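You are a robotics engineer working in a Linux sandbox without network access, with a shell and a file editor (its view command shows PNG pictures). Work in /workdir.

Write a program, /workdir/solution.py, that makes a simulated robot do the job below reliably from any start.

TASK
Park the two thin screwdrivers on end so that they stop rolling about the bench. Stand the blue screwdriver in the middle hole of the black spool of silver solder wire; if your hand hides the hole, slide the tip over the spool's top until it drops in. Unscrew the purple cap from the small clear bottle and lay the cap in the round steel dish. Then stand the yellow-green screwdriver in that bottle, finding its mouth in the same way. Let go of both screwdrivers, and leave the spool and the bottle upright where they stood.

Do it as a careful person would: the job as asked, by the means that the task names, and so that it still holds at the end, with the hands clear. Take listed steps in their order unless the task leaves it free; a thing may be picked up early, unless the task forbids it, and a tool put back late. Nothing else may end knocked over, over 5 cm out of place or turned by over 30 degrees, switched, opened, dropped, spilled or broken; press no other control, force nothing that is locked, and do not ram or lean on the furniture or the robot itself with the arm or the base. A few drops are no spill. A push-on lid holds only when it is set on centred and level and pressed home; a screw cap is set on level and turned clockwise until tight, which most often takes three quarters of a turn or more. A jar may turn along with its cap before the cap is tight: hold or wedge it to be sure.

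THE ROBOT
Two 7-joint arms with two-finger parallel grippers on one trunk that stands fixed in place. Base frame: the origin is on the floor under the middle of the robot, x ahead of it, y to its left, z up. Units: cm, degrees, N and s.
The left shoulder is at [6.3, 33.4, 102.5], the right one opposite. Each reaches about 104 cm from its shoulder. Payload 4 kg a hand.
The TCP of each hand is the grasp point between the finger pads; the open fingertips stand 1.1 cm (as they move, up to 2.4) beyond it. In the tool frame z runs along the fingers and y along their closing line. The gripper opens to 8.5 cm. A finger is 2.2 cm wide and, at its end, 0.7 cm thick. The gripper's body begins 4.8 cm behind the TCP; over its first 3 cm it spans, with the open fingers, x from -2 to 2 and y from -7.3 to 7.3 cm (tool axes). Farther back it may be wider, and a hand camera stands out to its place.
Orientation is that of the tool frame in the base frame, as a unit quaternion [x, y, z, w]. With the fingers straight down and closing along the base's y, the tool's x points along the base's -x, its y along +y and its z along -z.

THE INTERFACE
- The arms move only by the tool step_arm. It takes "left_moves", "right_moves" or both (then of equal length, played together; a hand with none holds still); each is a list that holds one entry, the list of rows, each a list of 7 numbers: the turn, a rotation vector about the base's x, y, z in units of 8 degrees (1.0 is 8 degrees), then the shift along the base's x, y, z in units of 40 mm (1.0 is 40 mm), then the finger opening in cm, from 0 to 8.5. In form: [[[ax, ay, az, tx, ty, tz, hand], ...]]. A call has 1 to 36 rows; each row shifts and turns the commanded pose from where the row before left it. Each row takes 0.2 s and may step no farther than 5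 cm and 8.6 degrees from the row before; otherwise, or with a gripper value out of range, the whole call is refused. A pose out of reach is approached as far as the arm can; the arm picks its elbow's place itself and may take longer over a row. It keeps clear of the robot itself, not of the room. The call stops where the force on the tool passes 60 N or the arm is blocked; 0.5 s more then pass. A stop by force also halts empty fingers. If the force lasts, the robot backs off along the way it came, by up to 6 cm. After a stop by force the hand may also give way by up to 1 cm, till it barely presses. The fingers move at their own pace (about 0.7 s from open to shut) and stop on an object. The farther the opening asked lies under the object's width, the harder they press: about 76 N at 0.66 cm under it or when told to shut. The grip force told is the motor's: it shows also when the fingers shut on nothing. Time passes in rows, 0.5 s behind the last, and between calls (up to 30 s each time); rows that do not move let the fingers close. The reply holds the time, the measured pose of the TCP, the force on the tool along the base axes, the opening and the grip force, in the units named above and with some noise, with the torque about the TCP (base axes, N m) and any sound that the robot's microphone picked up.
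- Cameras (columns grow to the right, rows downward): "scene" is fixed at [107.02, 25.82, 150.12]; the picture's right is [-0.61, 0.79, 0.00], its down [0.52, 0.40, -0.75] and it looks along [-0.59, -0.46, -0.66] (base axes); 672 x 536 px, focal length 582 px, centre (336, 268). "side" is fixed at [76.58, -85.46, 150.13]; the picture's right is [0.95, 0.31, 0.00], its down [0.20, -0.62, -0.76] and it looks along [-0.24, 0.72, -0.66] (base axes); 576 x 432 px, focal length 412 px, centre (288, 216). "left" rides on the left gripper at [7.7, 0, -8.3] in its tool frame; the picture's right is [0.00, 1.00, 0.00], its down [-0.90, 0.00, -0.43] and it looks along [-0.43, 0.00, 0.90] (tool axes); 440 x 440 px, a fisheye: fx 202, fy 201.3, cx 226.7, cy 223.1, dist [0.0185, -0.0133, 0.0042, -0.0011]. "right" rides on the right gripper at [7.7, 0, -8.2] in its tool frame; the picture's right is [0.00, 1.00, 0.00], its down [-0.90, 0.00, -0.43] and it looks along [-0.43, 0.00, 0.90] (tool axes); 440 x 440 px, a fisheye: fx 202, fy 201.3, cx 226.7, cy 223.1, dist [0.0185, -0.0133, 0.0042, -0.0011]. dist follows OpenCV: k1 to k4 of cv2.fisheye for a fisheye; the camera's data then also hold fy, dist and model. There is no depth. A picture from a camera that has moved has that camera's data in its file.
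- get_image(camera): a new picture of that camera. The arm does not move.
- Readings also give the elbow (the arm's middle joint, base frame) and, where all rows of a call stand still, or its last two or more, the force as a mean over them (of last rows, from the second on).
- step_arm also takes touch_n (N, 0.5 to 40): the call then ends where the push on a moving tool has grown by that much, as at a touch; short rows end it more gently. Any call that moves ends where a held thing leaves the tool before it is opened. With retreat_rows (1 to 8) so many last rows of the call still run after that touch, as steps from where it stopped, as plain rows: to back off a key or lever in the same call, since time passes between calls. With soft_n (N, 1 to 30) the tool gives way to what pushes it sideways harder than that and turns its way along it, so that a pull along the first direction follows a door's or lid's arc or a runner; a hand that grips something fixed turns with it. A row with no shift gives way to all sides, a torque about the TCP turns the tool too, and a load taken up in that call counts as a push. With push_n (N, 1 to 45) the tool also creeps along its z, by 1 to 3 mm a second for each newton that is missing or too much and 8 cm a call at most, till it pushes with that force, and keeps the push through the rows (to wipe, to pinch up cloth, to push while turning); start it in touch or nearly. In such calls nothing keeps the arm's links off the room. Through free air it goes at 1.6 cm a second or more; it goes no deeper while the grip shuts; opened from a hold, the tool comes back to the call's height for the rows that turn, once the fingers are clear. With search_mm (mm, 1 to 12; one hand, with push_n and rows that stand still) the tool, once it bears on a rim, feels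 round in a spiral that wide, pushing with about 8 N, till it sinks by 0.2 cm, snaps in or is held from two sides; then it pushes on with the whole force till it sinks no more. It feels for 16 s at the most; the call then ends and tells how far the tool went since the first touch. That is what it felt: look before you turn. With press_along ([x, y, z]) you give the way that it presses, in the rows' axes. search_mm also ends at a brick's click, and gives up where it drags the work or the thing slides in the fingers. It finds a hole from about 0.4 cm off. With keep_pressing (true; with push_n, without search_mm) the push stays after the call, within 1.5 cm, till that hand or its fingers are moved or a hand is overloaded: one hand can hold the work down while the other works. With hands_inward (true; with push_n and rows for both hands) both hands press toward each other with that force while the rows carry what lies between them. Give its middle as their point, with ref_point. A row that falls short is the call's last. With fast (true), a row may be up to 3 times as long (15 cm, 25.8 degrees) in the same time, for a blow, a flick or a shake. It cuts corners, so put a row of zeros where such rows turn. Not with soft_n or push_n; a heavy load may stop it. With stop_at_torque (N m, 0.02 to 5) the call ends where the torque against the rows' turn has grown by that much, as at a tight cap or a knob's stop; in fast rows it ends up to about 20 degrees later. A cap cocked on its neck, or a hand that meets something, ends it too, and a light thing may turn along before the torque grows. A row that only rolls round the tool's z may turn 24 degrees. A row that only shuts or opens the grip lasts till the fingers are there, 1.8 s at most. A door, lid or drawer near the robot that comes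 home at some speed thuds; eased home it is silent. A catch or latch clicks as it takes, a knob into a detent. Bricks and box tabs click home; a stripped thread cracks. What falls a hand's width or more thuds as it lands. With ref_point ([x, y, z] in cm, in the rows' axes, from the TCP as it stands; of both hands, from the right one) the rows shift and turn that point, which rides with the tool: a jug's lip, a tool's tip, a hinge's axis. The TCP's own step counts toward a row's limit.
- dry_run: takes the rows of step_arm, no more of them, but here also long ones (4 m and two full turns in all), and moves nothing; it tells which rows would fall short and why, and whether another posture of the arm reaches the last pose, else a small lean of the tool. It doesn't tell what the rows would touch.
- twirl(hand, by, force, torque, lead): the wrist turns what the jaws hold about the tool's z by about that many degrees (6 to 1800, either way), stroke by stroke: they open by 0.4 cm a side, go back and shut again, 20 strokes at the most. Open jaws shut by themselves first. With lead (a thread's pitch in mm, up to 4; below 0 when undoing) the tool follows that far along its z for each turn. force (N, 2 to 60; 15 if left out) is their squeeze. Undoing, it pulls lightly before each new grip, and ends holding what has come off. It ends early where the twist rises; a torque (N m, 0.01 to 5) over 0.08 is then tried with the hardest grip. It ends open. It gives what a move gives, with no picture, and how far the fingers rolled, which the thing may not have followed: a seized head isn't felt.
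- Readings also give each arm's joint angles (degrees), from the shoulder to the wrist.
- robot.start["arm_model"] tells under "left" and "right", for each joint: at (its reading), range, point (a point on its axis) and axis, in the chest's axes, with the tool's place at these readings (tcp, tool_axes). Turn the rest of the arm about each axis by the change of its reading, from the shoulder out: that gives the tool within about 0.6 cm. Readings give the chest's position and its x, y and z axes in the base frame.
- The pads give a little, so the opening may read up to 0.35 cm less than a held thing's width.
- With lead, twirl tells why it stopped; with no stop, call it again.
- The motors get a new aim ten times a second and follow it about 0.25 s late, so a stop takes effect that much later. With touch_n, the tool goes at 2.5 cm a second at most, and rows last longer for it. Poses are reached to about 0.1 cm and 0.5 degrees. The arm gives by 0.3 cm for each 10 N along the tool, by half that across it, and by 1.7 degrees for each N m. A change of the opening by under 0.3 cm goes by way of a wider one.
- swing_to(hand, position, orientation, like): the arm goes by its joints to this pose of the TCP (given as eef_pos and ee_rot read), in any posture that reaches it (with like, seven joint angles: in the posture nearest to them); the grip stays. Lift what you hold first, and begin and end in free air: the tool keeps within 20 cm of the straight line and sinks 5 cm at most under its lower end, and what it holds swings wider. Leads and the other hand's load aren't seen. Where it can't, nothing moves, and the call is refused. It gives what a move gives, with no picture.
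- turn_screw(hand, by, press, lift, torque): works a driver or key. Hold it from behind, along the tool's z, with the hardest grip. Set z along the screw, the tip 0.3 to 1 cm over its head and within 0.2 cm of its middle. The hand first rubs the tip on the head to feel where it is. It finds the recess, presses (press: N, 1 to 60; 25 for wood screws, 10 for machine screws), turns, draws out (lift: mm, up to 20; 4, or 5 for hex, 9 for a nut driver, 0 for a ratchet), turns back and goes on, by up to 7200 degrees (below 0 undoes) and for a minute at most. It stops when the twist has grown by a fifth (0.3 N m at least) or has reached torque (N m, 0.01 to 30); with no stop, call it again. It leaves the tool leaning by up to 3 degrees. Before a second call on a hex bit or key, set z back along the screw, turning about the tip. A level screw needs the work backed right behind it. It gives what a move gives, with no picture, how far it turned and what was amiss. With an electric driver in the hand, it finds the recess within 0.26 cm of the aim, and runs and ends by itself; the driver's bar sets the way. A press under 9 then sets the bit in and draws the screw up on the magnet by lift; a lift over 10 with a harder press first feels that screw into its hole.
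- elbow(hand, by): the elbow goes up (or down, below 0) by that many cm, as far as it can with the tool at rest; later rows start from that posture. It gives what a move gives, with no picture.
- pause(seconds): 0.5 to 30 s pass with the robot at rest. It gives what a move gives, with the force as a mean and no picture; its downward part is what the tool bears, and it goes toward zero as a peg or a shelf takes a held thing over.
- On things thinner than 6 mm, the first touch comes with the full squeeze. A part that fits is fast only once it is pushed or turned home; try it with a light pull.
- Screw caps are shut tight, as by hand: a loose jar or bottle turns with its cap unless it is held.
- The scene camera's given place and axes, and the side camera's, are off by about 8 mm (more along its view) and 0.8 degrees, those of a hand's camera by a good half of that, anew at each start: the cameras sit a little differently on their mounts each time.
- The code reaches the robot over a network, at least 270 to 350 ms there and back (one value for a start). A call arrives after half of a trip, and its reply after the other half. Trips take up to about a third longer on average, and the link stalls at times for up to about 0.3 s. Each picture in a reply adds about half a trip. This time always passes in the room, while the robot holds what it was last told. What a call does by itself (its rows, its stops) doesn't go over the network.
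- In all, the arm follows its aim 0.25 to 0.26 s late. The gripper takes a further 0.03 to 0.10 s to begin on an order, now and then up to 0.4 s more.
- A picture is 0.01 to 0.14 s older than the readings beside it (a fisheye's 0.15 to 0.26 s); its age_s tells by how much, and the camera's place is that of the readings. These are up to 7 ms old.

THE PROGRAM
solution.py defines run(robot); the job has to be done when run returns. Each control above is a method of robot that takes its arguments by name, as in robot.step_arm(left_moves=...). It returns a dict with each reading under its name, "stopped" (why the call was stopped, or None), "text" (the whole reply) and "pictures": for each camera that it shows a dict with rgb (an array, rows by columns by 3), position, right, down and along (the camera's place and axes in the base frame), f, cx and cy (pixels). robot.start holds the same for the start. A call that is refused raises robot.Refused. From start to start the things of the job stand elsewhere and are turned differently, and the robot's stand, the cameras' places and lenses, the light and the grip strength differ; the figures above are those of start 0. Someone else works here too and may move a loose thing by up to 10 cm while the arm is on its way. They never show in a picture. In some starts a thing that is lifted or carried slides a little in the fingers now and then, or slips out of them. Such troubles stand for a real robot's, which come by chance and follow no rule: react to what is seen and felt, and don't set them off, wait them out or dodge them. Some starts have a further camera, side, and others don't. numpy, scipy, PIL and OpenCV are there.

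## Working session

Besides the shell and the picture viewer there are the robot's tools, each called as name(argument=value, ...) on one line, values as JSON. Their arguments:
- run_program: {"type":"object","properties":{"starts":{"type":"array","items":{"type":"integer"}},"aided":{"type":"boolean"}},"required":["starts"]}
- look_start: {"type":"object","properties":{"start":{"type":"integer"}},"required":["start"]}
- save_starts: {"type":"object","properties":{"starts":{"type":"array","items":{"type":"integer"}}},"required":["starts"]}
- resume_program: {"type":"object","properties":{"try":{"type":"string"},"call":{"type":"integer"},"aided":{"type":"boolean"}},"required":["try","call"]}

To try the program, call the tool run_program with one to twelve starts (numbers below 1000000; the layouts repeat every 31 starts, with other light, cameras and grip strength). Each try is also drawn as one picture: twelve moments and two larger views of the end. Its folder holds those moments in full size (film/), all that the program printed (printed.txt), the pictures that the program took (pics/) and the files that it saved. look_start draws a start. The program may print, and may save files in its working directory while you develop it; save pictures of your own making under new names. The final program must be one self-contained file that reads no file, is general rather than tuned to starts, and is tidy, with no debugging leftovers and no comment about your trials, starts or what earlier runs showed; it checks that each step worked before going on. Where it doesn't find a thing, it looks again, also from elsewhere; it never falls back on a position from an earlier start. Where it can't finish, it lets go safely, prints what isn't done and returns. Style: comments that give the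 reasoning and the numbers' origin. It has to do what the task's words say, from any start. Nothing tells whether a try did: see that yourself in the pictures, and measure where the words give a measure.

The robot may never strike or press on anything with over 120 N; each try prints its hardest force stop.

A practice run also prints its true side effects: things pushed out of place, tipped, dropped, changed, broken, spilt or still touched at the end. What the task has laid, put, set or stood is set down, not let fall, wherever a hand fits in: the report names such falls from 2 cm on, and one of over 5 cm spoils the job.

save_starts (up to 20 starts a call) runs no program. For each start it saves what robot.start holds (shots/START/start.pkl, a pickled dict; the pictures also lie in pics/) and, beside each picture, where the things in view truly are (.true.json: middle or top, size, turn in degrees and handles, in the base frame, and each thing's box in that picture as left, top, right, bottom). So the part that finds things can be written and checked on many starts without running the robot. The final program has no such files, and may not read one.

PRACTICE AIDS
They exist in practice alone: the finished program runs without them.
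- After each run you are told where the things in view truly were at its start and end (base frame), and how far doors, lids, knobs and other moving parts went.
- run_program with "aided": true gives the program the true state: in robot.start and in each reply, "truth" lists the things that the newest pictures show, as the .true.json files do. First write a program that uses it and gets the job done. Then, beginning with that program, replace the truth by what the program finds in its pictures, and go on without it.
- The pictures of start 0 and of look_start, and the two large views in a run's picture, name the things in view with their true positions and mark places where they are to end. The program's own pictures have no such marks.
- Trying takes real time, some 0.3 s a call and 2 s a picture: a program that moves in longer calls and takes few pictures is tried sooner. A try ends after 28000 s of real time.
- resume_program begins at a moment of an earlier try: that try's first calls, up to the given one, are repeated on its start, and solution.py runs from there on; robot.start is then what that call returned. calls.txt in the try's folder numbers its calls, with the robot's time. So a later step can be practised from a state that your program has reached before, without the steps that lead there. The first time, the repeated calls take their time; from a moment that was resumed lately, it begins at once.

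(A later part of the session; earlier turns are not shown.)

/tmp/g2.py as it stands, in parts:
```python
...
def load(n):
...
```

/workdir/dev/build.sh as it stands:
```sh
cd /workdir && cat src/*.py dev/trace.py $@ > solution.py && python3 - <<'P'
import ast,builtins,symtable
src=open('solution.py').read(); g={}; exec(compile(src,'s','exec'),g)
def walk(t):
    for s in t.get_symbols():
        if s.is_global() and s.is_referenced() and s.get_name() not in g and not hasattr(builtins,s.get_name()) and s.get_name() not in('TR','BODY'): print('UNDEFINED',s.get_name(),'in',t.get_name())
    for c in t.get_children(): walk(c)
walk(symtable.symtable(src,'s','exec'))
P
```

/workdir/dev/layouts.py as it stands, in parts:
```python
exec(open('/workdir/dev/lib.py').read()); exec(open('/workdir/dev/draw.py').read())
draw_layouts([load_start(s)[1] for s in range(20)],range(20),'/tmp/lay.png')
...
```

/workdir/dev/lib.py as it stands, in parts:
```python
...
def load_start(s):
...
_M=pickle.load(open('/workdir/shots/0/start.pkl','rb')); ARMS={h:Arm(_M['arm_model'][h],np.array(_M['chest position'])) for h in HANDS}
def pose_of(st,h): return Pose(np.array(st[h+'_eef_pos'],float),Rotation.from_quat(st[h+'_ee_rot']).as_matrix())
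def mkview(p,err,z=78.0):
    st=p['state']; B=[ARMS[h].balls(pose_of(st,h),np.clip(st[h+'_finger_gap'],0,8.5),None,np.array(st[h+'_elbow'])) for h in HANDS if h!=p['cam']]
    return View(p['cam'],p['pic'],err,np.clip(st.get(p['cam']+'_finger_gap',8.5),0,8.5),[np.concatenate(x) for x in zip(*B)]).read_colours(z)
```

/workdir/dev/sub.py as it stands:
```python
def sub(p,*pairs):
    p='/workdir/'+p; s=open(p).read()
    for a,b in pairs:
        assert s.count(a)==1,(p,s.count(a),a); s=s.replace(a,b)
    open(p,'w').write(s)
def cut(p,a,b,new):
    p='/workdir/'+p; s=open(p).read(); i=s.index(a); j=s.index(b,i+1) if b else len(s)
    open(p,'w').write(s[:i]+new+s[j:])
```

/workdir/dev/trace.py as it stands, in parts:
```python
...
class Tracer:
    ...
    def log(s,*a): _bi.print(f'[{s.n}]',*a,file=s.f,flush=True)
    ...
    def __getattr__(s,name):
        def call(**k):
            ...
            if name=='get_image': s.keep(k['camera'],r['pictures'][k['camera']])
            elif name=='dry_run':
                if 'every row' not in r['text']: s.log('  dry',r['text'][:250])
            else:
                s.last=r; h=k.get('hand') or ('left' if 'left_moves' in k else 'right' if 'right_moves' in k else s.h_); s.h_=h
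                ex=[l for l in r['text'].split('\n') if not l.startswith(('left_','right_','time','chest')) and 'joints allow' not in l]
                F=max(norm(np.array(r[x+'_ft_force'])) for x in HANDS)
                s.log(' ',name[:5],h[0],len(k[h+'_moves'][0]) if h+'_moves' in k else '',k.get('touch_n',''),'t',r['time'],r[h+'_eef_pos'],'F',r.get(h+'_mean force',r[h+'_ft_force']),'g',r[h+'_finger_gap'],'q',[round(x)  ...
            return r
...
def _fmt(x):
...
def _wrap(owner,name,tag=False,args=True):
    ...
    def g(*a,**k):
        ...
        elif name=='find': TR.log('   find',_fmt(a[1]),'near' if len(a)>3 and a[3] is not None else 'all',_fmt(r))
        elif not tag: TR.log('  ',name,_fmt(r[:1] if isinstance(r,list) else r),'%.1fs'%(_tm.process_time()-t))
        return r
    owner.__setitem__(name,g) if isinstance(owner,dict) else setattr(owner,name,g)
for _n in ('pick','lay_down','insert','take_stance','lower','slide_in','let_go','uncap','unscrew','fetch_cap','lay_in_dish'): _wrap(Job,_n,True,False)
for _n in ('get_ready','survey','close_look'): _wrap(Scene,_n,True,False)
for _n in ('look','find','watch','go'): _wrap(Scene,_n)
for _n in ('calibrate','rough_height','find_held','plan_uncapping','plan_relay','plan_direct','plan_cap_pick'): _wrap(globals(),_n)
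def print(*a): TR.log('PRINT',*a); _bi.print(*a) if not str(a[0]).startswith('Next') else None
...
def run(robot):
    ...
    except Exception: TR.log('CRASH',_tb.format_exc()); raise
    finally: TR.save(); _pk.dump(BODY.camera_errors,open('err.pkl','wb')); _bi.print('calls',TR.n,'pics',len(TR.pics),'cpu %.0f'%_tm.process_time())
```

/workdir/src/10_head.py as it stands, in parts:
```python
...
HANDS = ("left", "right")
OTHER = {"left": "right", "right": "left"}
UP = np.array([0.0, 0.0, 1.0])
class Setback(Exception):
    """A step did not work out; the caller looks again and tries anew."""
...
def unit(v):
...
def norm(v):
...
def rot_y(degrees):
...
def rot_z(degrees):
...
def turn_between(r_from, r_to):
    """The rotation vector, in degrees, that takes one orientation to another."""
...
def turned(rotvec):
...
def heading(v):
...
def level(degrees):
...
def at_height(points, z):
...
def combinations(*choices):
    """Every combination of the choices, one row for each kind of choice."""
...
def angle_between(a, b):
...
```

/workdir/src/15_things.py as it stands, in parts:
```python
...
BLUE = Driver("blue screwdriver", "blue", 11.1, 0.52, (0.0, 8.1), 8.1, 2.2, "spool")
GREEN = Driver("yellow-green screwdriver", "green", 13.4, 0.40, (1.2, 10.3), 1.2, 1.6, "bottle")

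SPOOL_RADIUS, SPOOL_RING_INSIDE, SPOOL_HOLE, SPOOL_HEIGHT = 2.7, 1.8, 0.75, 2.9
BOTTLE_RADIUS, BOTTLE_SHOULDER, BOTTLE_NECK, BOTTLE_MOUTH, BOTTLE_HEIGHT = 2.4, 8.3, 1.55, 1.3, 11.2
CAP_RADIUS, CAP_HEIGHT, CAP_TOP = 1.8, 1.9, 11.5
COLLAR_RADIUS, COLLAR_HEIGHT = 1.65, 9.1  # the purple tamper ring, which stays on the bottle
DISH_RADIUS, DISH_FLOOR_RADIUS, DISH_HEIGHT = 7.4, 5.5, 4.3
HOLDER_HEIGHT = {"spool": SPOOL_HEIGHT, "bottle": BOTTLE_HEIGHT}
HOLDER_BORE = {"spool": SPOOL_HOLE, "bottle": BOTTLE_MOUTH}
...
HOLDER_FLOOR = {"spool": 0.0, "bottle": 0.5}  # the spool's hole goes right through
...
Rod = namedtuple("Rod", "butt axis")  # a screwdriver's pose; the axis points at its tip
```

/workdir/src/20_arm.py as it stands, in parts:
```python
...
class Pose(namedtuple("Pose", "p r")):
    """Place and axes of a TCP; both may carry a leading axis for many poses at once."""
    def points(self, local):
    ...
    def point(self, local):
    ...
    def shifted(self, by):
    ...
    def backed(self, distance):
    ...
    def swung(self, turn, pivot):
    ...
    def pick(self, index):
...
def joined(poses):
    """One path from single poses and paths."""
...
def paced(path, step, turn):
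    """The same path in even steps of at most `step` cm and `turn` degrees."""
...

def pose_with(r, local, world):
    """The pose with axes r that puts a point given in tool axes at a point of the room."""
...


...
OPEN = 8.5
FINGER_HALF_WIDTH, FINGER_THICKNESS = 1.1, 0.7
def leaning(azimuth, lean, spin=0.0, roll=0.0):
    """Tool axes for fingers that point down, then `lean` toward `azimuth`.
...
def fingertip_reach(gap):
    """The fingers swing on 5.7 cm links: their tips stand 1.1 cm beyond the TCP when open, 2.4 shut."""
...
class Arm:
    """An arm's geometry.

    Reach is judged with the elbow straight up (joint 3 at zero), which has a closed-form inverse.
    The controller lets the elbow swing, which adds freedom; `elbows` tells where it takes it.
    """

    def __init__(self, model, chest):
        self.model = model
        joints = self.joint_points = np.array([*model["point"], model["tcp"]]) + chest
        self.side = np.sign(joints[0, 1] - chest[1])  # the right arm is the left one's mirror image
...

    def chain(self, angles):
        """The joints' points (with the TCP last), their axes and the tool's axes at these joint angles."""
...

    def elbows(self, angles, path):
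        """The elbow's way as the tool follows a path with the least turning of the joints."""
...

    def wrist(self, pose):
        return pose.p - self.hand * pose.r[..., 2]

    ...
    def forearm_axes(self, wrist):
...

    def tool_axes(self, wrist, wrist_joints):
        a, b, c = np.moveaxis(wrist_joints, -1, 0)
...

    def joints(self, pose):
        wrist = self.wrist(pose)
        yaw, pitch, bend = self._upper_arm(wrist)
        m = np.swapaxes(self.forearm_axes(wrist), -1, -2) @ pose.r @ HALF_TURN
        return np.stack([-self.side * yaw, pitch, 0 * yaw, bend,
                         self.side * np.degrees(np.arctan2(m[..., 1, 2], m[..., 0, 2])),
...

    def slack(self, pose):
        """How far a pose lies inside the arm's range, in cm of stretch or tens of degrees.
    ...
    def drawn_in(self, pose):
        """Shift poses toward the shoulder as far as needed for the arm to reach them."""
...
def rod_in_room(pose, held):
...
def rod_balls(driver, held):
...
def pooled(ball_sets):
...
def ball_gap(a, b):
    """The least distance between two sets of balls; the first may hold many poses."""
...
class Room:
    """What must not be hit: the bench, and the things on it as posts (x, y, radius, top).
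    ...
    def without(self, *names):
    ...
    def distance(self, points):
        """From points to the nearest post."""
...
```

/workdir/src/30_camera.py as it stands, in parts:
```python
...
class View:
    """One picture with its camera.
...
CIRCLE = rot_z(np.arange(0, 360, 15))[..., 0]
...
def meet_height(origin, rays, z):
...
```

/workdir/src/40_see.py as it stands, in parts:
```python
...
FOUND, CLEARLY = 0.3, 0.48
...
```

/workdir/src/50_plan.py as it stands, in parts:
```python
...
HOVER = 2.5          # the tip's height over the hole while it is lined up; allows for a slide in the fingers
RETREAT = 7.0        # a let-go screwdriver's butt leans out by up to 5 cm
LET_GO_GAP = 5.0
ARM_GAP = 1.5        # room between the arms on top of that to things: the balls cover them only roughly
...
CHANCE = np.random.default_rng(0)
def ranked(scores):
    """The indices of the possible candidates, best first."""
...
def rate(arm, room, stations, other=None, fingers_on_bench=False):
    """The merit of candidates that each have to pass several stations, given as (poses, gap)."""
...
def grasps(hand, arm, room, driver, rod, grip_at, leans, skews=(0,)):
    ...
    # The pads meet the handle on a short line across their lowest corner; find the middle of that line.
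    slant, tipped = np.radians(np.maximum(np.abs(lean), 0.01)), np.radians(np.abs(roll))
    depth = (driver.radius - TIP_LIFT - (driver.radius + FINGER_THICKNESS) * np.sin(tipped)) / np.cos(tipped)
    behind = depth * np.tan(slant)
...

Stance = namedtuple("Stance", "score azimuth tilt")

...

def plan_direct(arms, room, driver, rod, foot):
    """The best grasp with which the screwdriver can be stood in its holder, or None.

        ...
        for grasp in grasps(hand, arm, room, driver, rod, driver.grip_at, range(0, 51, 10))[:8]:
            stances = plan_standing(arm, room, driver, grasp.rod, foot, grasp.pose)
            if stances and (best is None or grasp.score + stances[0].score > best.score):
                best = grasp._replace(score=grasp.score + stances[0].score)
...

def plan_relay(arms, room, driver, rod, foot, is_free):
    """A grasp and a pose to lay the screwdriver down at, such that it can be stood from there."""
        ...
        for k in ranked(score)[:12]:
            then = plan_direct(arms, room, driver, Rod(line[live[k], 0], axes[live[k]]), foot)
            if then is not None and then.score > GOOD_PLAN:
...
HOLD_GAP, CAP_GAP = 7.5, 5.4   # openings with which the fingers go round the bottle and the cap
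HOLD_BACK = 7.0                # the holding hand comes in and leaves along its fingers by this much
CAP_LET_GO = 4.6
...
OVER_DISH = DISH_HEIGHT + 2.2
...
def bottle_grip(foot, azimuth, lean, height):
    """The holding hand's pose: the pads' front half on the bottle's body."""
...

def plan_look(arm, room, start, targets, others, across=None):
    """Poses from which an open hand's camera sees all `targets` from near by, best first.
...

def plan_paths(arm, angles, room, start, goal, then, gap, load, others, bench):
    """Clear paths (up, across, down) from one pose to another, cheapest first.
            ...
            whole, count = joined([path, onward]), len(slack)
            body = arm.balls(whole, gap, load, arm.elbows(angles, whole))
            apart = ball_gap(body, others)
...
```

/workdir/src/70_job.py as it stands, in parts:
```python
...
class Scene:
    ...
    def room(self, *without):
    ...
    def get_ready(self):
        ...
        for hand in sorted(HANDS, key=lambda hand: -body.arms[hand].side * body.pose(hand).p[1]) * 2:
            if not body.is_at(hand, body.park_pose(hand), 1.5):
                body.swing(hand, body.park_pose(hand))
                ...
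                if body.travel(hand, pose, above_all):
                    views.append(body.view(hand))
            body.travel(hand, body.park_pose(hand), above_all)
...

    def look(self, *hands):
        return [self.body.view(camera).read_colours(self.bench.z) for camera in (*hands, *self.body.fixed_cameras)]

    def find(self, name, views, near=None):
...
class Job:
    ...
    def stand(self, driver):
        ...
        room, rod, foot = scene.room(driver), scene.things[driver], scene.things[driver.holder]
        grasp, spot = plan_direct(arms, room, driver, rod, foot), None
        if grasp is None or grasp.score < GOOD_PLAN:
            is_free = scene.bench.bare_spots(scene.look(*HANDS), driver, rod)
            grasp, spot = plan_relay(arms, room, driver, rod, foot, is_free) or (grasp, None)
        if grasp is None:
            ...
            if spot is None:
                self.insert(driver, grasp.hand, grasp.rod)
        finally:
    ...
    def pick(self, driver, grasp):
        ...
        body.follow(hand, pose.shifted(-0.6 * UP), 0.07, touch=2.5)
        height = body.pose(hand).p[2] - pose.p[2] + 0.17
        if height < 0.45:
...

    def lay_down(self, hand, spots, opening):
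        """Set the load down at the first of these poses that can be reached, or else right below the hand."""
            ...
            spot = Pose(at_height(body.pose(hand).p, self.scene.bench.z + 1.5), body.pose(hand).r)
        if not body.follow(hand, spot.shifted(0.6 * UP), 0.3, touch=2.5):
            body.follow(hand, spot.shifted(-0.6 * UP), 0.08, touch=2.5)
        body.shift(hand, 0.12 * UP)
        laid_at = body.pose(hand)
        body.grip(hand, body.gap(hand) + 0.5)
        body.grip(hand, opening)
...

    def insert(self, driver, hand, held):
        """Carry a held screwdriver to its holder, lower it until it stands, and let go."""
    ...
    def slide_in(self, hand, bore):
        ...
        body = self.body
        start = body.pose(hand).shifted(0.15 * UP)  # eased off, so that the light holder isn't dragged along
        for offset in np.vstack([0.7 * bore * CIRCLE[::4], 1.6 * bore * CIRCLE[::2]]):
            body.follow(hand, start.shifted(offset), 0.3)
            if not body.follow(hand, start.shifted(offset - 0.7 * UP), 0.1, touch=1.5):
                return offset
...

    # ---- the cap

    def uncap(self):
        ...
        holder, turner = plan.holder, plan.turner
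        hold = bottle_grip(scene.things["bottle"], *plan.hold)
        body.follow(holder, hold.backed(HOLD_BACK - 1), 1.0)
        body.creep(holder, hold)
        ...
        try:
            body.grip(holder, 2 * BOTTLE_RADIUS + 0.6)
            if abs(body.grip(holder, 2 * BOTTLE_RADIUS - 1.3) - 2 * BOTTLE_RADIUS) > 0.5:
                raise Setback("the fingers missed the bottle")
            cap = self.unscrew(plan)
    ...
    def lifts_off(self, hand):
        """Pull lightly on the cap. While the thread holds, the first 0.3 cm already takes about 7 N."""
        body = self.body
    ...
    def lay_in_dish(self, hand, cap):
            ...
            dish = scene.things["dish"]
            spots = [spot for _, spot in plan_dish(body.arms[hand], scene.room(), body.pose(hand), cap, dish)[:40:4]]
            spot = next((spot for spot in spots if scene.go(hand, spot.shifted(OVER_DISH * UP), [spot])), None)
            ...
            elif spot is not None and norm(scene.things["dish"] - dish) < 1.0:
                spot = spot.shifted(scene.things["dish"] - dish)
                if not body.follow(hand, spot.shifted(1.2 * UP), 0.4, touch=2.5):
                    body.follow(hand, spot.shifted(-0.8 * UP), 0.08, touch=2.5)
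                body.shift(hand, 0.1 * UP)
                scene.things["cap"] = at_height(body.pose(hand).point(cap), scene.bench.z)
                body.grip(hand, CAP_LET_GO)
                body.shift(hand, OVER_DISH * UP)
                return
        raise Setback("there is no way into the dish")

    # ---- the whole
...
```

```bash
cd /workdir && cp -r src /tmp/src_v1 && cat > src/60_body.py <<'E'


# -------------------------------------------------------------------------------- moving the robot

MOST_ROWS = 36


class Body:
    """The robot's controls, with poses in place of rows."""

    def __init__(self, robot):
        self.robot = robot
        self.state = robot.start
        chest = np.array(robot.start["chest position"], float)
        self.arms = {hand: Arm(robot.start["arm_model"][hand], chest) for hand in HANDS}
        # Rows count from the commanded pose, which the robot does not report; it is tracked here.
        self.aim = {hand: self.pose(hand) for hand in HANDS}
        self.opening = {hand: OPEN for hand in HANDS}
        self.load = {hand: None for hand in HANDS}  # what a hand carries, as balls in tool axes
        self.fixed_cameras = [name for name in robot.start["pictures"] if name not in HANDS]
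        self.camera_errors = {}

    # ---- readings

    def reading(self, hand, name):
        return np.array(self.state[f"{hand}_{name}"], float)

    def pose(self, hand):
        return Pose(self.reading(hand, "eef_pos"), Rotation.from_quat(self.reading(hand, "ee_rot")).as_matrix())

    def gap(self, hand):
        return float(np.clip(self.reading(hand, "finger_gap"), 0, OPEN))

    def is_at(self, hand, goal, tolerance=1.0):
        now = self.pose(hand)
        return norm(goal.p - now.p) < tolerance and norm(turn_between(now.r, goal.r)) < 4 * tolerance

    def balls(self, hand, pose=None):
        """The arm's balls as it stands, or with its hand at a pose close by."""
        pose = self.pose(hand) if pose is None else pose
        return self.arms[hand].balls(pose, self.gap(hand), elbow=self.reading(hand, "elbow"))

    def balls_with_load(self, hand):
        return self.arms[hand].balls(self.pose(hand), self.gap(hand), self.load[hand], self.reading(hand, "elbow"))

    def view(self, camera):
        picture = self.ask("get_image", camera=camera)["pictures"][camera]
        return View(camera, picture, self.camera_errors, self.gap(camera) if camera in HANDS else OPEN,
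                    pooled([self.balls(hand) for hand in HANDS if hand != camera]))

    def force(self, hand):
        """The force on the tool as a mean over a second, good to 0.3 N."""
        self.wait(1.0)
        return self.reading(hand, "mean force")

    def check_loads(self):
        """Even the thinnest handle keeps the fingers 0.45 cm apart."""
        for hand in HANDS:
            if self.load[hand] is not None and self.gap(hand) < 0.25:
                self.load[hand] = None
                raise Setback(f"the {hand} hand has lost what it held")

    # ---- short moves

    def ask(self, control, **arguments):
        try:
            return getattr(self.robot, control)(**arguments)
        except self.robot.Refused as refusal:
            raise Setback(f"{control} was refused: {refusal}") from None

    def moves(self, hand, path):
        """A path as the rows of a call; they count turns in units of 8 degrees and shifts in units of 4 cm."""
        rows = np.column_stack([turn_between(path.r[:-1], path.r[1:]) / 8, np.diff(path.p, axis=0) / 4,
                                np.full(len(path.p) - 1, self.opening[hand])])
        return {f"{hand}_moves": [rows.tolist()]}

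    def wait(self, seconds):
        self.state = self.ask("pause", seconds=seconds)
        self.check_loads()

    def settle(self):
        """Let the hands come to rest. They end within 0.2 cm of their aim, unless its track was lost."""
        self.wait(0.5)
        for hand in HANDS:
            if not self.is_at(hand, self.aim[hand], 0.3):
                self.aim[hand] = self.pose(hand)

    def play(self, hand, path, **options):
        """Run a path with a row for each of its steps. Tells whether it was cut short."""
        for leg in legs(path, MOST_ROWS):
            self.state = self.ask("step_arm", **self.moves(hand, leg), **options)
            cut_short = bool(self.state["stopped"]) or any("out of reach" in key for key in self.state)
            # After a stop the commanded pose lies on the path, as far along as the tool got.
            self.aim[hand] = nearest_on(leg, self.pose(hand)) if cut_short else leg.pick(-1)
            self.check_loads()
            if cut_short:
                return True
        return False

    def follow(self, hand, path, step=3.0, turn=7.5, touch=None):
        """Move along a path or straight to a pose, by `step` cm and `turn` degrees a row at most.

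        With `touch` (N) the move ends where something is met, and tells whether it was.
        """
        path = paced(joined([self.aim[hand], path]), step, turn)
        self.play(hand, path, **({} if touch is None else {"touch_n": touch}))
        stopped = self.state["stopped"]
        if stopped:
            self.wait(0.5)  # if the load's slipping out stopped the move, the fingers now shut
            if touch is not None:
                return True
        if stopped or not self.is_at(hand, path.pick(-1)):
            raise Setback(f"the {hand} hand did not get to its pose: {stopped or 'out of reach'}")
        return False

    def shift(self, hand, by, step=1.0, touch=None):
        return self.follow(hand, self.arms[hand].drawn_in(self.aim[hand].shifted(by)), step, touch=touch)

    def creep(self, hand, goal):
        """Move slowly among the things, ready to stop at a push well over the 0.6 N of noise."""
        start = self.aim[hand]
        if self.follow(hand, goal, 0.5, touch=4.0):
            self.follow(hand, start, 0.7)
            raise Setback(f"the {hand} hand met something on its way")

    def grip(self, hand, opening):
        """Set the opening and wait for the fingers; returns the gap they end at."""
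        self.opening[hand] = float(np.clip(opening, 0, OPEN))
        if opening > self.gap(hand):
            self.load[hand] = None
        self.play(hand, joined([self.aim[hand]] * 2))
        return self.gap(hand)

    # ---- long moves

    def can_follow(self, hand, poses):
        """Ask the controller whether the hand can go on through these poses."""
        return "short" not in self.ask("dry_run", **self.moves(hand, joined([self.aim[hand], *poses])))["text"]

    def raise_elbow(self, hand):
        """Sideways moves swing the elbow out; bring it back to the top, where the plans count on it."""
        stray = self.arms[hand].elbow(self.aim[hand]) - self.reading(hand, "elbow")
        if norm(stray) > 5.0:
            self.state = self.ask("elbow", hand=hand, by=float(np.clip(stray[2] + 2.0, 2.0, 40.0)))

    def travel(self, hand, goal, room, bench=None, then=()):
        """Go by a clear path to a pose from which the poses in `then` can follow. Tells whether it did."""
        paths = plan_paths(self.arms[hand], room, self.aim[hand], goal, then, max(self.gap(hand), self.opening[hand]),
                           self.load[hand], self.balls_with_load(OTHER[hand]), bench)
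        if not paths:
            return False
        pace = (3.5, 8.0) if self.load[hand] is None else (2.0, 6.0)
        for leg in legs(paths[0], 10):  # on 10 steps of 2 cm the elbow strays by 8 cm at most
            cut_short = self.play(hand, paced(leg, *pace))
            if self.state["stopped"]:
                reason = self.state["stopped"]
                self.settle()
                raise Setback(f"the {hand} hand was stopped on its way: {reason}")
            self.raise_elbow(hand)
            if cut_short and self.play(hand, paced(joined([self.aim[hand], leg.pick(-1)]), *pace)):
                self.settle()
                return False
        return not then or self.can_follow(hand, then)

    def is_twisted(self, hand):
        """Whether the wrist has flipped over into the other posture with the same pose."""
        return np.abs(self.reading(hand, "joint angles") - self.arms[hand].joints(self.pose(hand))).max() > 70

    def swing(self, hand, goal):
        """Go to a pose in free air by the joints, ending with the elbow up. Tells whether it went."""
        try:
            self.state = self.ask("swing_to", hand=hand, position=goal.p.tolist(),
                                  orientation=Rotation.from_matrix(goal.r).as_quat().tolist(),
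                                  like=self.arms[hand].joints(goal).tolist())
        except Setback:
            return False
        self.aim[hand] = goal
        self.settle()
        return self.is_at(hand, goal)

    def park_pose(self, hand):
        """High in front of the shoulder, with the camera on this half of the bench and no joint near an end."""
        arm = self.arms[hand]
        return Pose(arm.shoulder + [53, -3 * arm.side, 4], leaning(-10 * arm.side, 30))

    def aside_pose(self, hand):
        """Drawn back and swung outward, to leave the whole bench to the other arm."""
        arm = self.arms[hand]
        return Pose(arm.shoulder + [40, 26 * arm.side, 12], leaning(10 * arm.side, 30))

    def survey_poses(self, hand, z):
        """Poses at height z that show the bench to the camera from three very different sides."""
        arm = self.arms[hand]
        return [arm.drawn_in(Pose(at_height(arm.shoulder + [x, y * arm.side, 0], z),
                                  leaning(azimuth * arm.side, lean, spin * arm.side)))
                for x, y, azimuth, lean, spin in ((58, -20, -55, 40, 0), (56, -8, 0, 0, -150), (58, 0, 50, 45, 0))]
E
python3 - <<'E'
exec(open('/workdir/dev/sub.py').read())
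A='src/20_arm.py'
cut(A,'    def chain(self, angles):','    def wrist(self, pose):','')
sub(A,('''    Reach is judged with the elbow straight up (joint 3 at zero), which has a closed-form inverse.
    The controller lets the elbow swing, which adds freedom; `elbows` tells where it takes it.
''','''    All is planned with the elbow straight up (joint 3 at zero), which has a closed-form inverse.
'''),
('''        self.model = model
        joints = self.joint_points = np.array''','''        joints = np.array'''),
('''    def tool_axes(self, wrist, wrist_joints):''','''    def elbow(self, pose):
        wrist = self.wrist(pose)
        return wrist - self.fore * self.forearm_axes(wrist)[..., 2]

    def tool_axes(self, wrist, wrist_joints):'''),
('''        wrist = self.wrist(pose)
        if elbow is None:
            elbow = wrist - self.fore * self.forearm_axes(wrist)[..., 2]
''','''        wrist, elbow = self.wrist(pose), self.elbow(pose) if elbow is None else elbow
'''),
('''def pose_with(r, local, world):''','''def legs(path, most):
    """A path cut into even parts of at most so many steps."""
    steps = len(path.p) - 1
    ends = np.linspace(0, steps, int(np.ceil(steps / most)) + 1).round().astype(int)
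    return [path.pick(slice(first, last + 1)) for first, last in zip(ends[:-1], ends[1:])]


def nearest_on(path, pose):
    fine = paced(path, 0.02, 0.2)
    return fine.pick(np.argmin(norm(fine.p - pose.p) + norm(turn_between(fine.r, pose.r)) / 10))


def pose_with(r, local, world):'''))

P='src/50_plan.py'
cut(P,'Stance = namedtuple(','def plan_direct(','''# The fingers point toward `azimuth`, and the screwdriver's butt leans by `tilt` in the direction `toward`.
Stance = namedtuple("Stance", "score azimuth toward tilt")
Standing = namedtuple("Standing", "hover down rest away")
# In the spool's short hole the screwdriver comes to rest at 22 degrees. If it falls there from
# upright, the step of its handle may catch on the rim and lever the tip up. So it goes in leaning,
# with the tip ending near the far wall, and is tipped nearly all the way before it is let go.
SPOOL_TILT, SPOOL_TILT_ON = 12.0, 5.0
LEAN_WAYS = np.arange(0, 360, 30)


def tipped(toward, tilt):
    return rot_z(toward) @ rot_y(tilt) @ rot_z(-toward)


def finger_room(driver, pose, foot):
    """How far a hand with a screwdriver may sink till its fingers' corners are 0.35 cm over the holder."""
    corners = itertools.product((-FINGER_HALF_WIDTH, FINGER_HALF_WIDTH), (-1.2, 1.2), (fingertip_reach(1.0), 0.0))
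    return pose.points(list(corners))[..., 2].min(-1) - foot[2] - HOLDER_HEIGHT[driver.holder] - 0.35


def standing_poses(driver, held, foot, stance):
    """The hand's stations: over the hole, down in it, at letting go, and drawn back."""
    holder, tip = driver.holder, held.butt + driver.length * held.axis
    forward = unit(UP - held.axis * held.axis[2])
    upright = rot_z(stance.azimuth) @ np.array([forward, np.cross(forward, held.axis), -held.axis])
    r = tipped(stance.toward, stance.tilt) @ upright
    way = r @ held.axis
    over, under = (meet_height(foot + HOLDER_HEIGHT[holder] * UP, way, foot[2] + height)
                   for height in (HOLDER_HEIGHT[holder] + HOVER, HOLDER_FLOOR[holder]))
    down = pose_with(r, tip, under)
    if holder == "spool":
        rest = pose_with(tipped(stance.toward, SPOOL_TILT_ON) @ r, tip, under)
    else:
        rest = down = down.shifted(way * np.minimum(finger_room(driver, down, foot), 0)[..., None])
    return Standing(pose_with(r, tip, over), down, rest, rest.backed(RETREAT))


def plan_standing(arm, room, driver, held, foot, start, favour):
    """Stances for lowering a held screwdriver into its holder, best first.

    `favour` holds points for each of the LEAN_WAYS in the spool. The bottle has room for a lean of
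    8 degrees, which may serve to raise or lower the wrist.
    """
    azimuths = np.arange(-180, 180, 10)
    if driver.holder == "spool":
        azimuth, toward, tilt = combinations(azimuths, LEAN_WAYS, [SPOOL_TILT])
        score = np.interp(toward, LEAN_WAYS, favour)
    else:
        azimuth, tilt = combinations(azimuths, (0, -4, 4, -8, 8))
        toward, score = azimuth, -0.3 * np.abs(tilt)
    hover, _, rest, away = standing_poses(driver, held, foot, Stance(0, azimuth, toward, tilt))
    score += rate(arm, room.without(driver.holder), [(hover, 1.0), (rest, LET_GO_GAP), (away, LET_GO_GAP)])
    score -= np.abs(arm.joints(hover) - arm.joints(start))[:, 4:].sum(-1) / 250
    return [Stance(score[k], azimuth[k], toward[k], tilt[k]) for k in ranked(score)]


''')
sub(P,('def plan_direct(arms, room, driver, rod, foot):','def plan_direct(arms, room, driver, rod, foot, favour):'),
('foot, grasp.pose)\n','foot, grasp.pose, favour)\n'),
('def plan_relay(arms, room, driver, rod, foot, is_free):','def plan_relay(arms, room, driver, rod, foot, favour, is_free):'),
('axes[live[k]]), foot)','axes[live[k]]), foot, favour)'),
('''RETREAT = 7.0        # a let-go screwdriver's butt leans out by up to 5 cm
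LET_GO_GAP = 5.0''','''RETREAT = 5.0        # takes the fingertips 2 cm clear of a let-go screwdriver that leans their way
LET_GO_GAP = 4.5'''),
('''    slant, tipped = np.radians''','''    slant, rolled = np.radians'''),
('''np.sin(tipped)) / np.cos(tipped)''','''np.sin(rolled)) / np.cos(rolled)'''),
('def plan_paths(arm, angles, room,','def plan_paths(arm, room,'),
(', load, arm.elbows(angles, whole))',', load)'),
('''def plan_look(arm''','''def plan_lean(arms, room):
    """Points, from zero down, for each way that the blue screwdriver may lean in the spool.

    It should leave room for the hands on the bottle, and for picking up the other screwdriver.
    """
    things, favour = room.things, []
    for toward in LEAN_WAYS:
        axis = -tipped(toward, 22.0) @ UP
        rod = Rod(things["spool"] - SPOOL_HOLE * level(toward) - BLUE.length * axis, axis)
        plans = plan_uncapping(arms, Room(room.bench, {**things, BLUE: rod}).without("bottle"),
                               things["bottle"], things["dish"])
        favour.append(max([0.0] + [plan.score for plan in plans[:1]])
                      + 0.25 * min(norm((rod.butt - things[GREEN].butt)[:2]), 14))
    return np.array(favour) - max(favour)


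def plan_look(arm'''))
E
```

```text
(no output)
```

```bash
cd /workdir && python3 - <<'E'
exec(open('/workdir/dev/sub.py').read())
J='src/70_job.py'
sub(J,
('''    def look(self, *hands):
''','''    def look(self, *hands):
        self.body.settle()
'''),
('''            if not body.is_at(hand, body.park_pose(hand), 1.5):''','''            if not body.is_at(hand, body.park_pose(hand)) or body.is_twisted(hand):'''),
('''                    views.append(body.view(hand))''','''                    body.settle()
                    views.append(body.view(hand))'''),
('''        for hand in HANDS:
            if body.opening[hand] < OPEN:''','''        for hand in HANDS:
            if body.is_twisted(hand):
                body.swing(hand, body.park_pose(hand))
            if body.opening[hand] < OPEN:'''),
('''        grasp, spot = plan_direct(arms, room, driver, rod, foot), None''','''        favour = plan_lean(arms, room) if driver is BLUE else None
        grasp, spot = plan_direct(arms, room, driver, rod, foot, favour), None'''),
('rod, foot, is_free) or','rod, foot, favour, is_free) or'),
('self.insert(driver, grasp.hand, grasp.rod)','self.insert(driver, grasp.hand, grasp.rod, favour)'),
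('height = body.pose(hand).p[2] - pose.p[2] + 0.17','height = body.aim[hand].p[2] - pose.p[2] + 0.17'),
)
cut(J,'    def insert(self, driver, hand, held):','    # ---- the cap','''    def insert(self, driver, hand, held, favour):
        """Carry a held screwdriver to its holder, lower it until it stands, and let go."""
        body, scene = self.body, self.scene
        stance, misses = None, 0
        for _ in range(8):
            stance = stance or self.take_stance(driver, hand, held, favour)
            before, assumed = scene.things[driver.holder], held
            held = self.measure(driver, hand, held)
            if held is None:
                raise Setback(f"the {driver.name} and the {driver.holder} can't both be made out")
            foot = scene.things[driver.holder]
            if norm(foot - before) > 1.5 or angle_between(held.axis, assumed.axis) > 3.5:
                stance = None
                continue
            poses = standing_poses(driver, held, foot, stance)
            if not is_in_holder(driver, rod_in_room(poses.down, held), foot):
                raise Setback(f"the {driver.name} is held too low to be set down")
            body.follow(hand, body.arms[hand].drawn_in(poses.hover), 0.5, 2.0)
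            try:
                if self.lower(driver, hand, poses, feel_about=misses > 0):
                    # It may have turned in the fingers, or the holder may have been moved: look before letting go.
                    rod = rod_in_room(body.pose(hand), self.measure(driver, hand, held) or held)
                    if is_in_holder(driver, rod, scene.things[driver.holder]):
                        self.let_go(driver, hand, held, poses)
                        return
            finally:
                if body.load[hand] is not None:
                    out = meet_height(body.aim[hand].p, poses.hover.p - poses.down.p, poses.hover.p[2])
                    body.shift(hand, out - body.aim[hand].p, 0.7)
            misses += 1
        raise Setback(f"the {driver.name} does not go into the {driver.holder}")

    def take_stance(self, driver, hand, held, favour):
        """Hold the screwdriver over its hole, with the other hand's camera watching from the side."""
        body, scene = self.body, self.scene
        foot = scene.things[driver.holder]
        stances = plan_standing(body.arms[hand], scene.room(), driver, held, foot, body.aim[hand], favour)
        for stance in stances[:30:2]:
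            hover, *onward = standing_poses(driver, held, foot, stance)
            if scene.go(hand, hover, onward):
                hole = middle_of(driver.holder, foot)
                scene.watch(OTHER[hand], [hole, hole + (HOVER + 5.5) * UP], onward, hover.r[:, 1])
                return stance
        raise Setback(f"the {driver.name} can't be turned upright as it is held")

    def measure(self, driver, hand, held):
        """Find the holder anew, and the screwdriver in the hand: its rod in tool axes, or None.

        The fingers hide the tip from their own camera, so that is left to the other cameras.
        """
        own, *others = self.scene.look(hand, OTHER[hand])
        score, held = find_held(driver, others, self.body.pose(hand), held)
        # The fingers tell that it is there, so a lower score will do.
        if not self.scene.recognise(driver.holder, [own, *others]) or score < 0.7 * FOUND:
            return None
        self.body.load[hand] = rod_balls(driver, held)
        return held

    def lower(self, driver, hand, poses, feel_about):
        """Lower the tip into the hole as far as it goes. Tells whether that was all the way."""
        body, down = self.body, poses.down
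        way = unit(down.p - poses.hover.p)
        beyond = min(0.9, finger_room(driver, down, self.scene.things[driver.holder]))

        def sink(goal):
            if not body.follow(hand, goal.shifted(-1.0 * way), 0.25, touch=2.0):
                body.follow(hand, goal.shifted(beyond * way), 0.07, touch=2.0)
            return body.aim[hand].p[2] - down.p[2] < 1.2

        if sink(down):
            return True
        on_top = abs(poses.hover.p[2] - body.aim[hand].p[2] - HOVER) < 0.9
        offset = self.slide_in(hand, HOLDER_BORE[driver.holder]) if feel_about and on_top else None
        return offset is not None and sink(down.shifted(offset))

    def slide_in(self, hand, bore):
        """Slide the tip over a holder's top in widening rings; returns where it drops in, from where it began."""
        body = self.body
        start = body.aim[hand].shifted(0.15 * UP)  # eased off, so that the light holder isn't dragged along
        for offset in np.vstack([0.9 * bore * CIRCLE[::4], 1.8 * bore * CIRCLE[::2]]):
            body.follow(hand, start.shifted(offset), 0.3)
            if not body.follow(hand, start.shifted(offset - 0.7 * UP), 0.1, touch=1.5):
                return offset
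            body.follow(hand, start.shifted(offset), 0.3)
        return None

    def let_go(self, driver, hand, held, poses):
        """Release a screwdriver that stands in its holder, and draw back."""
        body, scene = self.body, self.scene
        body.follow(hand, poses.rest.shifted(body.aim[hand].p - poses.down.p + 0.08 * UP), 0.2, 1.5)
        body.grip(hand, 2 * driver.radius + 0.45)
        scene.record(driver, rod_in_room(body.pose(hand), held), True)
        body.grip(hand, 2.2)
        body.grip(hand, LET_GO_GAP)
        body.shift(hand, poses.away.p - poses.rest.p, 0.7)
        scene.recognise(driver, scene.look(*HANDS))

''')
cut(J,'''        hold = bottle_grip(scene.things["bottle"], *plan.hold)
        body.follow(holder, hold.backed(HOLD_BACK - 1)''','''            body.grip(holder, 2 * BOTTLE_RADIUS + 0.6)
            if abs(''','''        outside = body.aim[holder]
        scene.busy.add(holder)
        try:
            # The bottle is too light to be felt, so the hand closes in by sight.
            for back in (HOLD_BACK / 2, 0):
                body.creep(holder, bottle_grip(scene.things["bottle"], *plan.hold).backed(back))
                scene.refresh(scene.look(holder), "bottle")
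''')
sub(J,('''            body.grip(holder, 2 * BOTTLE_RADIUS + 0.6)
            body.grip(holder, HOLD_GAP)
            body.follow(holder, hold.backed(HOLD_BACK), 1.0)''','''            body.grip(holder, body.gap(holder) + 0.7)
            body.grip(holder, HOLD_GAP)
            body.follow(holder, outside, 1.0)'''),
('''                start = body.pose(hand)
                body.follow(hand, joined([start.swung(rot_z(turn), middle).shifted(THREAD_LEAD * turn / 360 * UP)
                                          for turn in turns]), 1.0, 6.0)
''','''                start = body.aim[hand]
                body.follow(hand, grips(middle).shifted(np.outer(THREAD_LEAD * turns / 360, UP)), 1.0, 6.0)
'''),
('''        start = body.pose(hand)
        for rise in (0.3,''','''        start = body.aim[hand]
        for rise in (0.3,'''),
('''While the thread holds, the first 0.3 cm already takes about 7 N.''','''While the thread holds, 0.6 cm takes 4 N or more, as both arms give.'''),
('scene.room(), body.pose(hand), cap, dish)','scene.room(), body.aim[hand], cap, dish)'),
('''                spot = spot.shifted(scene.things["dish"] - dish)
                if not body.follow(hand, spot.shifted(1.2 * UP), 0.4, touch=2.5):
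                    body.follow(hand, spot.shifted(-0.8 * UP), 0.08, touch=2.5)
                body.shift(hand, 0.1 * UP)
                scene.things["cap"] = at_height(body.pose(hand).point(cap), scene.bench.z)
                body.grip(hand, CAP_LET_GO)
                body.shift(hand, OVER_DISH * UP)
                return
        raise Setback("there is no way into the dish")
''','''                if self.set_cap_down(hand, cap, spot.shifted(scene.things["dish"] - dish)):
                    return
        raise Setback("there is no way into the dish")

    def set_cap_down(self, hand, cap, spot):
        """Lower the cap till it touches, and let go if that is on the dish's floor. Tells whether it was."""
        body, scene = self.body, self.scene
        try:
            self.touch_down(hand, spot.shifted(DISH_FLOOR * UP))
            scene.recognise("dish", scene.look(*HANDS))
            off = body.aim[hand].point(cap) - scene.things["dish"]
            if norm(off[:2]) > DISH_FLOOR_RADIUS - CAP_RADIUS or off[2] > CAP_HEIGHT / 2 + DISH_FLOOR + 1.5:
                return False
            scene.things["cap"] = at_height(body.aim[hand].point(cap), scene.bench.z)
            body.grip(hand, CAP_LET_GO)
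            return True
        finally:
            body.follow(hand, body.arms[hand].drawn_in(spot.shifted(OVER_DISH * UP)), 1.0)
'''),
('''        if not body.follow(hand, spot.shifted(0.6 * UP), 0.3, touch=2.5):
            body.follow(hand, spot.shifted(-0.6 * UP), 0.08, touch=2.5)
        body.shift(hand, 0.12 * UP)
        laid_at = body.pose(hand)
''','''        self.touch_down(hand, spot)
        laid_at = body.pose(hand)
'''),
('''    def lay_down(self, hand, spots, opening):''','''    def touch_down(self, hand, spot):
        """Lower the load, slowly on the last stretch, until it meets the ground at about this pose."""
        body = self.body
        if not body.follow(hand, spot.shifted(0.8 * UP), 0.3, touch=2.5):
            body.follow(hand, spot.shifted(-1.0 * UP), 0.08, touch=2.5)
        body.shift(hand, 0.12 * UP)

    def lay_down(self, hand, spots, opening):'''),
)
sub('src/15_things.py',('DISH_RADIUS, DISH_FLOOR_RADIUS, DISH_HEIGHT = 7.4, 5.5, 4.3','DISH_RADIUS, DISH_FLOOR_RADIUS, DISH_FLOOR, DISH_HEIGHT = 7.4, 5.5, 0.35, 4.3'),
('1.2, 1.6, "bottle")','1.2, 1.5, "bottle")'))
sub('src/50_plan.py',('''def standing_poses(driver''','''def is_in_holder(driver, rod, foot):
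    """Whether a screwdriver goes through the hole, give or take 0.6 cm, and would drop 1.8 cm at most."""
    holder = driver.holder
    through = meet_height(rod.butt, rod.axis, foot[2] + HOLDER_HEIGHT[holder]) - foot
    drop = rod.butt[2] + driver.length * rod.axis[2] - foot[2] - HOLDER_FLOOR[holder]
    return norm(through[:2]) < HOLDER_BORE[holder] + 0.6 and drop < 1.8


def standing_poses(driver'''))
sub('dev/trace.py',("'plan_uncapping','plan_relay','plan_direct','plan_cap_pick')","'plan_lean','plan_relay','plan_direct','plan_cap_pick')"),
("'let_go','uncap',","'let_go','measure','set_cap_down','uncap',"),
("            elif name=='dry_run':","            elif name=='pause' and k['seconds']==0.5: s.last=r\n            elif name=='dry_run':"),
("        elif not tag:","        elif name in('take_stance','reach_for_bottle'): TR.log('  ',name,_fmt(r))\n        elif not tag:"),
("'unscrew','fetch_cap'","'reach_for_bottle','unscrew','fetch_cap'"))
E
cat > dev/mock.py <<'E'
# kinematic mock: python3 dev/mock.py first last   (ids <20: known layouts; else random)
import sys
exec(open('/workdir/dev/lib.py').read()); exec(open('/workdir/dev/draw.py').read())
def pts(T,k):
    if isinstance(k,Driver): return T[k].butt+np.linspace(0,k.length,12)[:,None]*T[k].axis,0.5
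    return T[k][None],{'spool':2.7,'bottle':2.4,'dish':7.4}[k]
def okay(T,g=1.2):
    for a,b in itertools.combinations(T,2):
        (p,r),(q,s)=pts(T,a),pts(T,b)
        if norm((p[:,None]-q)[...,:2]).min()-r-s<(g if isinstance(a,Driver) or isinstance(b,Driver) else 3.5): return False
    return all(53<pts(T,D)[0][:,0].min() and pts(T,D)[0][:,0].max()<91 for D in(BLUE,GREEN))
def layout(i):
    if i<20: return load_start(i)[1]
    g=np.random.default_rng(i)
    while True:
        U=lambda a,b,c,d,z=78:np.array([g.uniform(a,b),g.uniform(c,d),z])
        T={'spool':U(56,84,-13,30),'bottle':U(55,84,-42,-4),'dish':U(62,84,-58,-34)}
        for D in(BLUE,GREEN):
            ax=level(g.uniform(-180,180)); T[D]=Rod(U(54,85,-30,26,78+D.radius)-ax*D.length/2,ax)
        if okay(T): return T
class FakeBench:
    z=78.0
    def __init__(s,W): s.W=W; s.edge=min(63,min(pts(W,k)[0][:,0].min()-pts(W,k)[1] for k in W)-3)
    def holds(s,p,margin=-1.0): return p[...,0]-s.edge>margin
    def bare_spots(s,*a): return lambda p:(p[...,0]>s.edge+5)&(p[...,0]<86)&(norm((p-s.W['dish'])[...,:2])>9)&(p[...,1]<50)
class FakeRobot:
    class Refused(Exception): pass
    def __init__(s,W):
        s.W=W; s.held={h:None for h in HANDS}; s.g={h:8.5 for h in HANDS}; s.capped=True; s.turn=0; s.standing=set(); s.calls=0; s.worst=(9,''); s.apart=9
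        s.P={h:Pose(ARMS[h].shoulder+[53,-3*ARMS[h].side,4],leaning(-10*ARMS[h].side,30)) for h in HANDS}
        s.start={**_M,**s.reply()}
    def reply(s,stopped=None,**k):
        s.calls+=1; r=dict(stopped=stopped,text='',**k)
        for h in HANDS:
            P=s.P[h]; r.update({h+'_eef_pos':P.p,h+'_ee_rot':Rotation.from_matrix(P.r).as_quat(),h+'_finger_gap':s.g[h],h+'_elbow':ARMS[h].elbow(P),h+'_joint angles':ARMS[h].joints(P),h+'_mean force':[0,0,-9 if s.turn<280 else 0]})
        return r
    def pause(s,seconds): return s.reply()
    def swing_to(s,hand,position,orientation,like):
        s.P[hand]=Pose(np.array(position),Rotation.from_quat(orientation).as_matrix()); LOG.append('swing'); return s.reply()
    def poses(s,k):
        h='left' if 'left_moves' in k else 'right'; P=s.P[h]; out=[]
        for row in k[h+'_moves'][0]: P=Pose(P.p+4*np.array(row[3:6]),turned(8*np.array(row[:3]))@P.r); out.append(P)
        return h,joined(out),row[6]
    def dry_run(s,**k):
        h,P,g=s.poses(k); return dict(text='short' if ARMS[h].slack(P).min()<-.45 else '')
    def step_arm(s,touch_n=None,**k):
        h,path,g=s.poses(k); W=s.W; P=s.P[h]; H=s.held[h]
        if H and g>s.g[h]:
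            if isinstance(H[0],Driver):
                rod=rod_in_room(P,H[1]); W[H[0]]=rod
                if rod.axis[2]<-.8:
                    s.standing.add(H[0])
                    if H[0] is BLUE: t=heading(-rod.axis); ax=-tipped(t,23)@UP; W[BLUE]=Rod(W['spool']-.8*level(t)-11.1*ax,ax)
            elif H[0]=='cap' and s.turn>=280: W['cap']=at_height(P.point(H[1]),78)
            H=s.held[h]=None
        if not H:
            s.g[h]=g; c=P.point([0,0,1.5])
            for D in(BLUE,GREEN):
                if D in W and g<.3 and norm(pts(W,D)[0]-c).min()<1.8: rod=W.pop(D); H=(D,Rod((rod.butt-P.p)@P.r,rod.axis@P.r)); s.g[h]=2*D.radius
            if s.capped and g<3.5 and norm(W['bottle']+10.5*UP-c)<2: H=('cap',(W['bottle']+10.55*UP-P.p)@P.r); s.g[h]=3.5
            elif g<4.7 and norm(W['bottle']+5.5*UP-c)<3: H=('bottle',); s.g[h]=4.7
            s.held[h]=H
        n=len(path.p); stop=None; ex={}
        bad=np.flatnonzero(ARMS[h].slack(path)<-.45)
        if len(bad): n=bad[0]; ex={'out of reach':1}
        if touch_n:
            low=path.points(list(itertools.product((-1.1,1.1),(-s.g[h]/2-.7,s.g[h]/2+.7),[fingertip_reach(s.g[h])])))[...,2].min(-1)-78
            if H and isinstance(H[0],Driver):
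                e=path.points(H[1].butt+np.array([[0],[H[0].length]])*H[1].axis)[...,2]-78
                low=np.minimum(low,e.min(-1)-(HOLDER_FLOOR[H[0].holder] if abs(e[0,0]-e[0,1])>5 else H[0].radius))
            if H and H[0]=='cap': low=path.points([H[1]])[:,0,2]-79.3
            t=np.flatnonzero(low[:n]<0)
            if len(t): n=t[0]+1; stop='touch'; ex={}
        if n:
            run=path.pick(slice(0,n)); s.P[h]=path.pick(n-1)
            if H and H[0]=='cap' and s.capped: s.turn+=turn_between(P.r,s.P[h].r)[2]; s.capped=s.turn<280
            B=ARMS[h].balls(run,s.g[h]); o=OTHER[h]
            for name in W:
                c=(Room(78,{name:W[name]}).distance(B[0])-B[1])[:,4:].min(); s.worst=min(s.worst,(round(float(c),1),label(name)))
            s.apart=min(s.apart,ball_gap(B,ARMS[o].balls(s.P[o],s.g[o])).min())
        return s.reply(stop,**ex)
def _ready(s): s.bench=FakeBench(R.W)
def _find(s,name,views,near=None):
    if name not in R.W: return 0,None,False
    return 1,R.W[name],R.capped if name=='bottle' else name in R.standing
Scene.get_ready=_ready; Scene.find=_find; Scene.look=lambda s,*h:[0,0]
find_held=lambda d,v,p,held:(1,held)
_p=print
def print(*a): LOG.append(a[0])
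def one(i):
    global R,LOG,CHANCE; LOG=[]; CHANCE=np.random.default_rng(0); R=FakeRobot(layout(i)); t=time.process_time(); run(R)
    ok=LOG[-1].startswith('Done'); C=Counter(l[9:] if l[0]=='S' else l for l in LOG[:-1] if not l.startswith('Next'))
    _p(i,'ok  ' if ok else 'FAIL','steps',sum(l.startswith('Next') for l in LOG),'calls',R.calls,'cpu %.0f'%(time.process_time()-t),R.worst,'%.1f'%R.apart,dict(C) or '',flush=True); return ok
if __name__=='__main__':
    ids=range(int(sys.argv[1]),int(sys.argv[2])) if len(sys.argv)==3 else [int(x) for x in sys.argv[1].split(',')]
    _p('failed',[i for i in ids if not one(i)])
E
sh dev/build.sh; export OMP_NUM_THREADS=1 OPENBLAS_NUM_THREADS=1; (python3 dev/mock.py 0 10 > /tmp/a.txt 2>&1 &  python3 dev/mock.py 10 20 > /tmp/b.txt 2>&1; wait); cat /tmp/a.txt /tmp/b.txt
```

```text
0 ok   steps 3 calls 126 cpu 7 (1.3, 'bottle') 1.3 
1 ok   steps 7 calls 218 cpu 4 (0.9, 'yellow-green screwdriver') 1.0 {'there is no way to the cap.': 4}
2 ok   steps 4 calls 146 cpu 14 (1.4, 'bottle') 2.0 
3 FAIL steps 9 calls 160 cpu 6 (1.3, 'bottle') 8.8 {'there is no way to the cap.': 8}
4 ok   steps 3 calls 129 cpu 6 (1.2, 'bottle') 1.4 
5 ok   steps 4 calls 186 cpu 3 (1.4, 'bottle') 1.0 {'swing': 1}
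6 ok   steps 3 calls 124 cpu 7 (1.3, 'bottle') 1.2 
7 ok   steps 4 calls 143 cpu 7 (1.3, 'bottle') 1.3 
8 ok   steps 3 calls 126 cpu 6 (1.3, 'bottle') 1.2 
9 ok   steps 4 calls 148 cpu 7 (1.3, 'bottle') 1.3 
failed [3]
10 ok   steps 3 calls 123 cpu 9 (1.3, 'bottle') 1.3 
11 ok   steps 4 calls 152 cpu 6 (1.3, 'bottle') 1.2 
12 ok   steps 3 calls 131 cpu 6 (1.3, 'bottle') 1.3 
13 ok   steps 3 calls 174 cpu 5 (1.1, 'dish') 1.6 
14 ok   steps 3 calls 128 cpu 7 (1.3, 'bottle') 1.2 
15 ok   steps 4 calls 144 cpu 6 (1.3, 'bottle') 1.3 
16 ok   steps 4 calls 146 cpu 7 (1.3, 'bottle') 0.9 
17 ok   steps 3 calls 124 cpu 6 (1.3, 'bottle') 1.3 
18 ok   steps 3 calls 132 cpu 8 (1.3, 'bottle') 1.3 
19 ok   steps 6 calls 195 cpu 7 (1.3, 'bottle') 0.8 {'there is no way to the cap.': 2}
failed []
```

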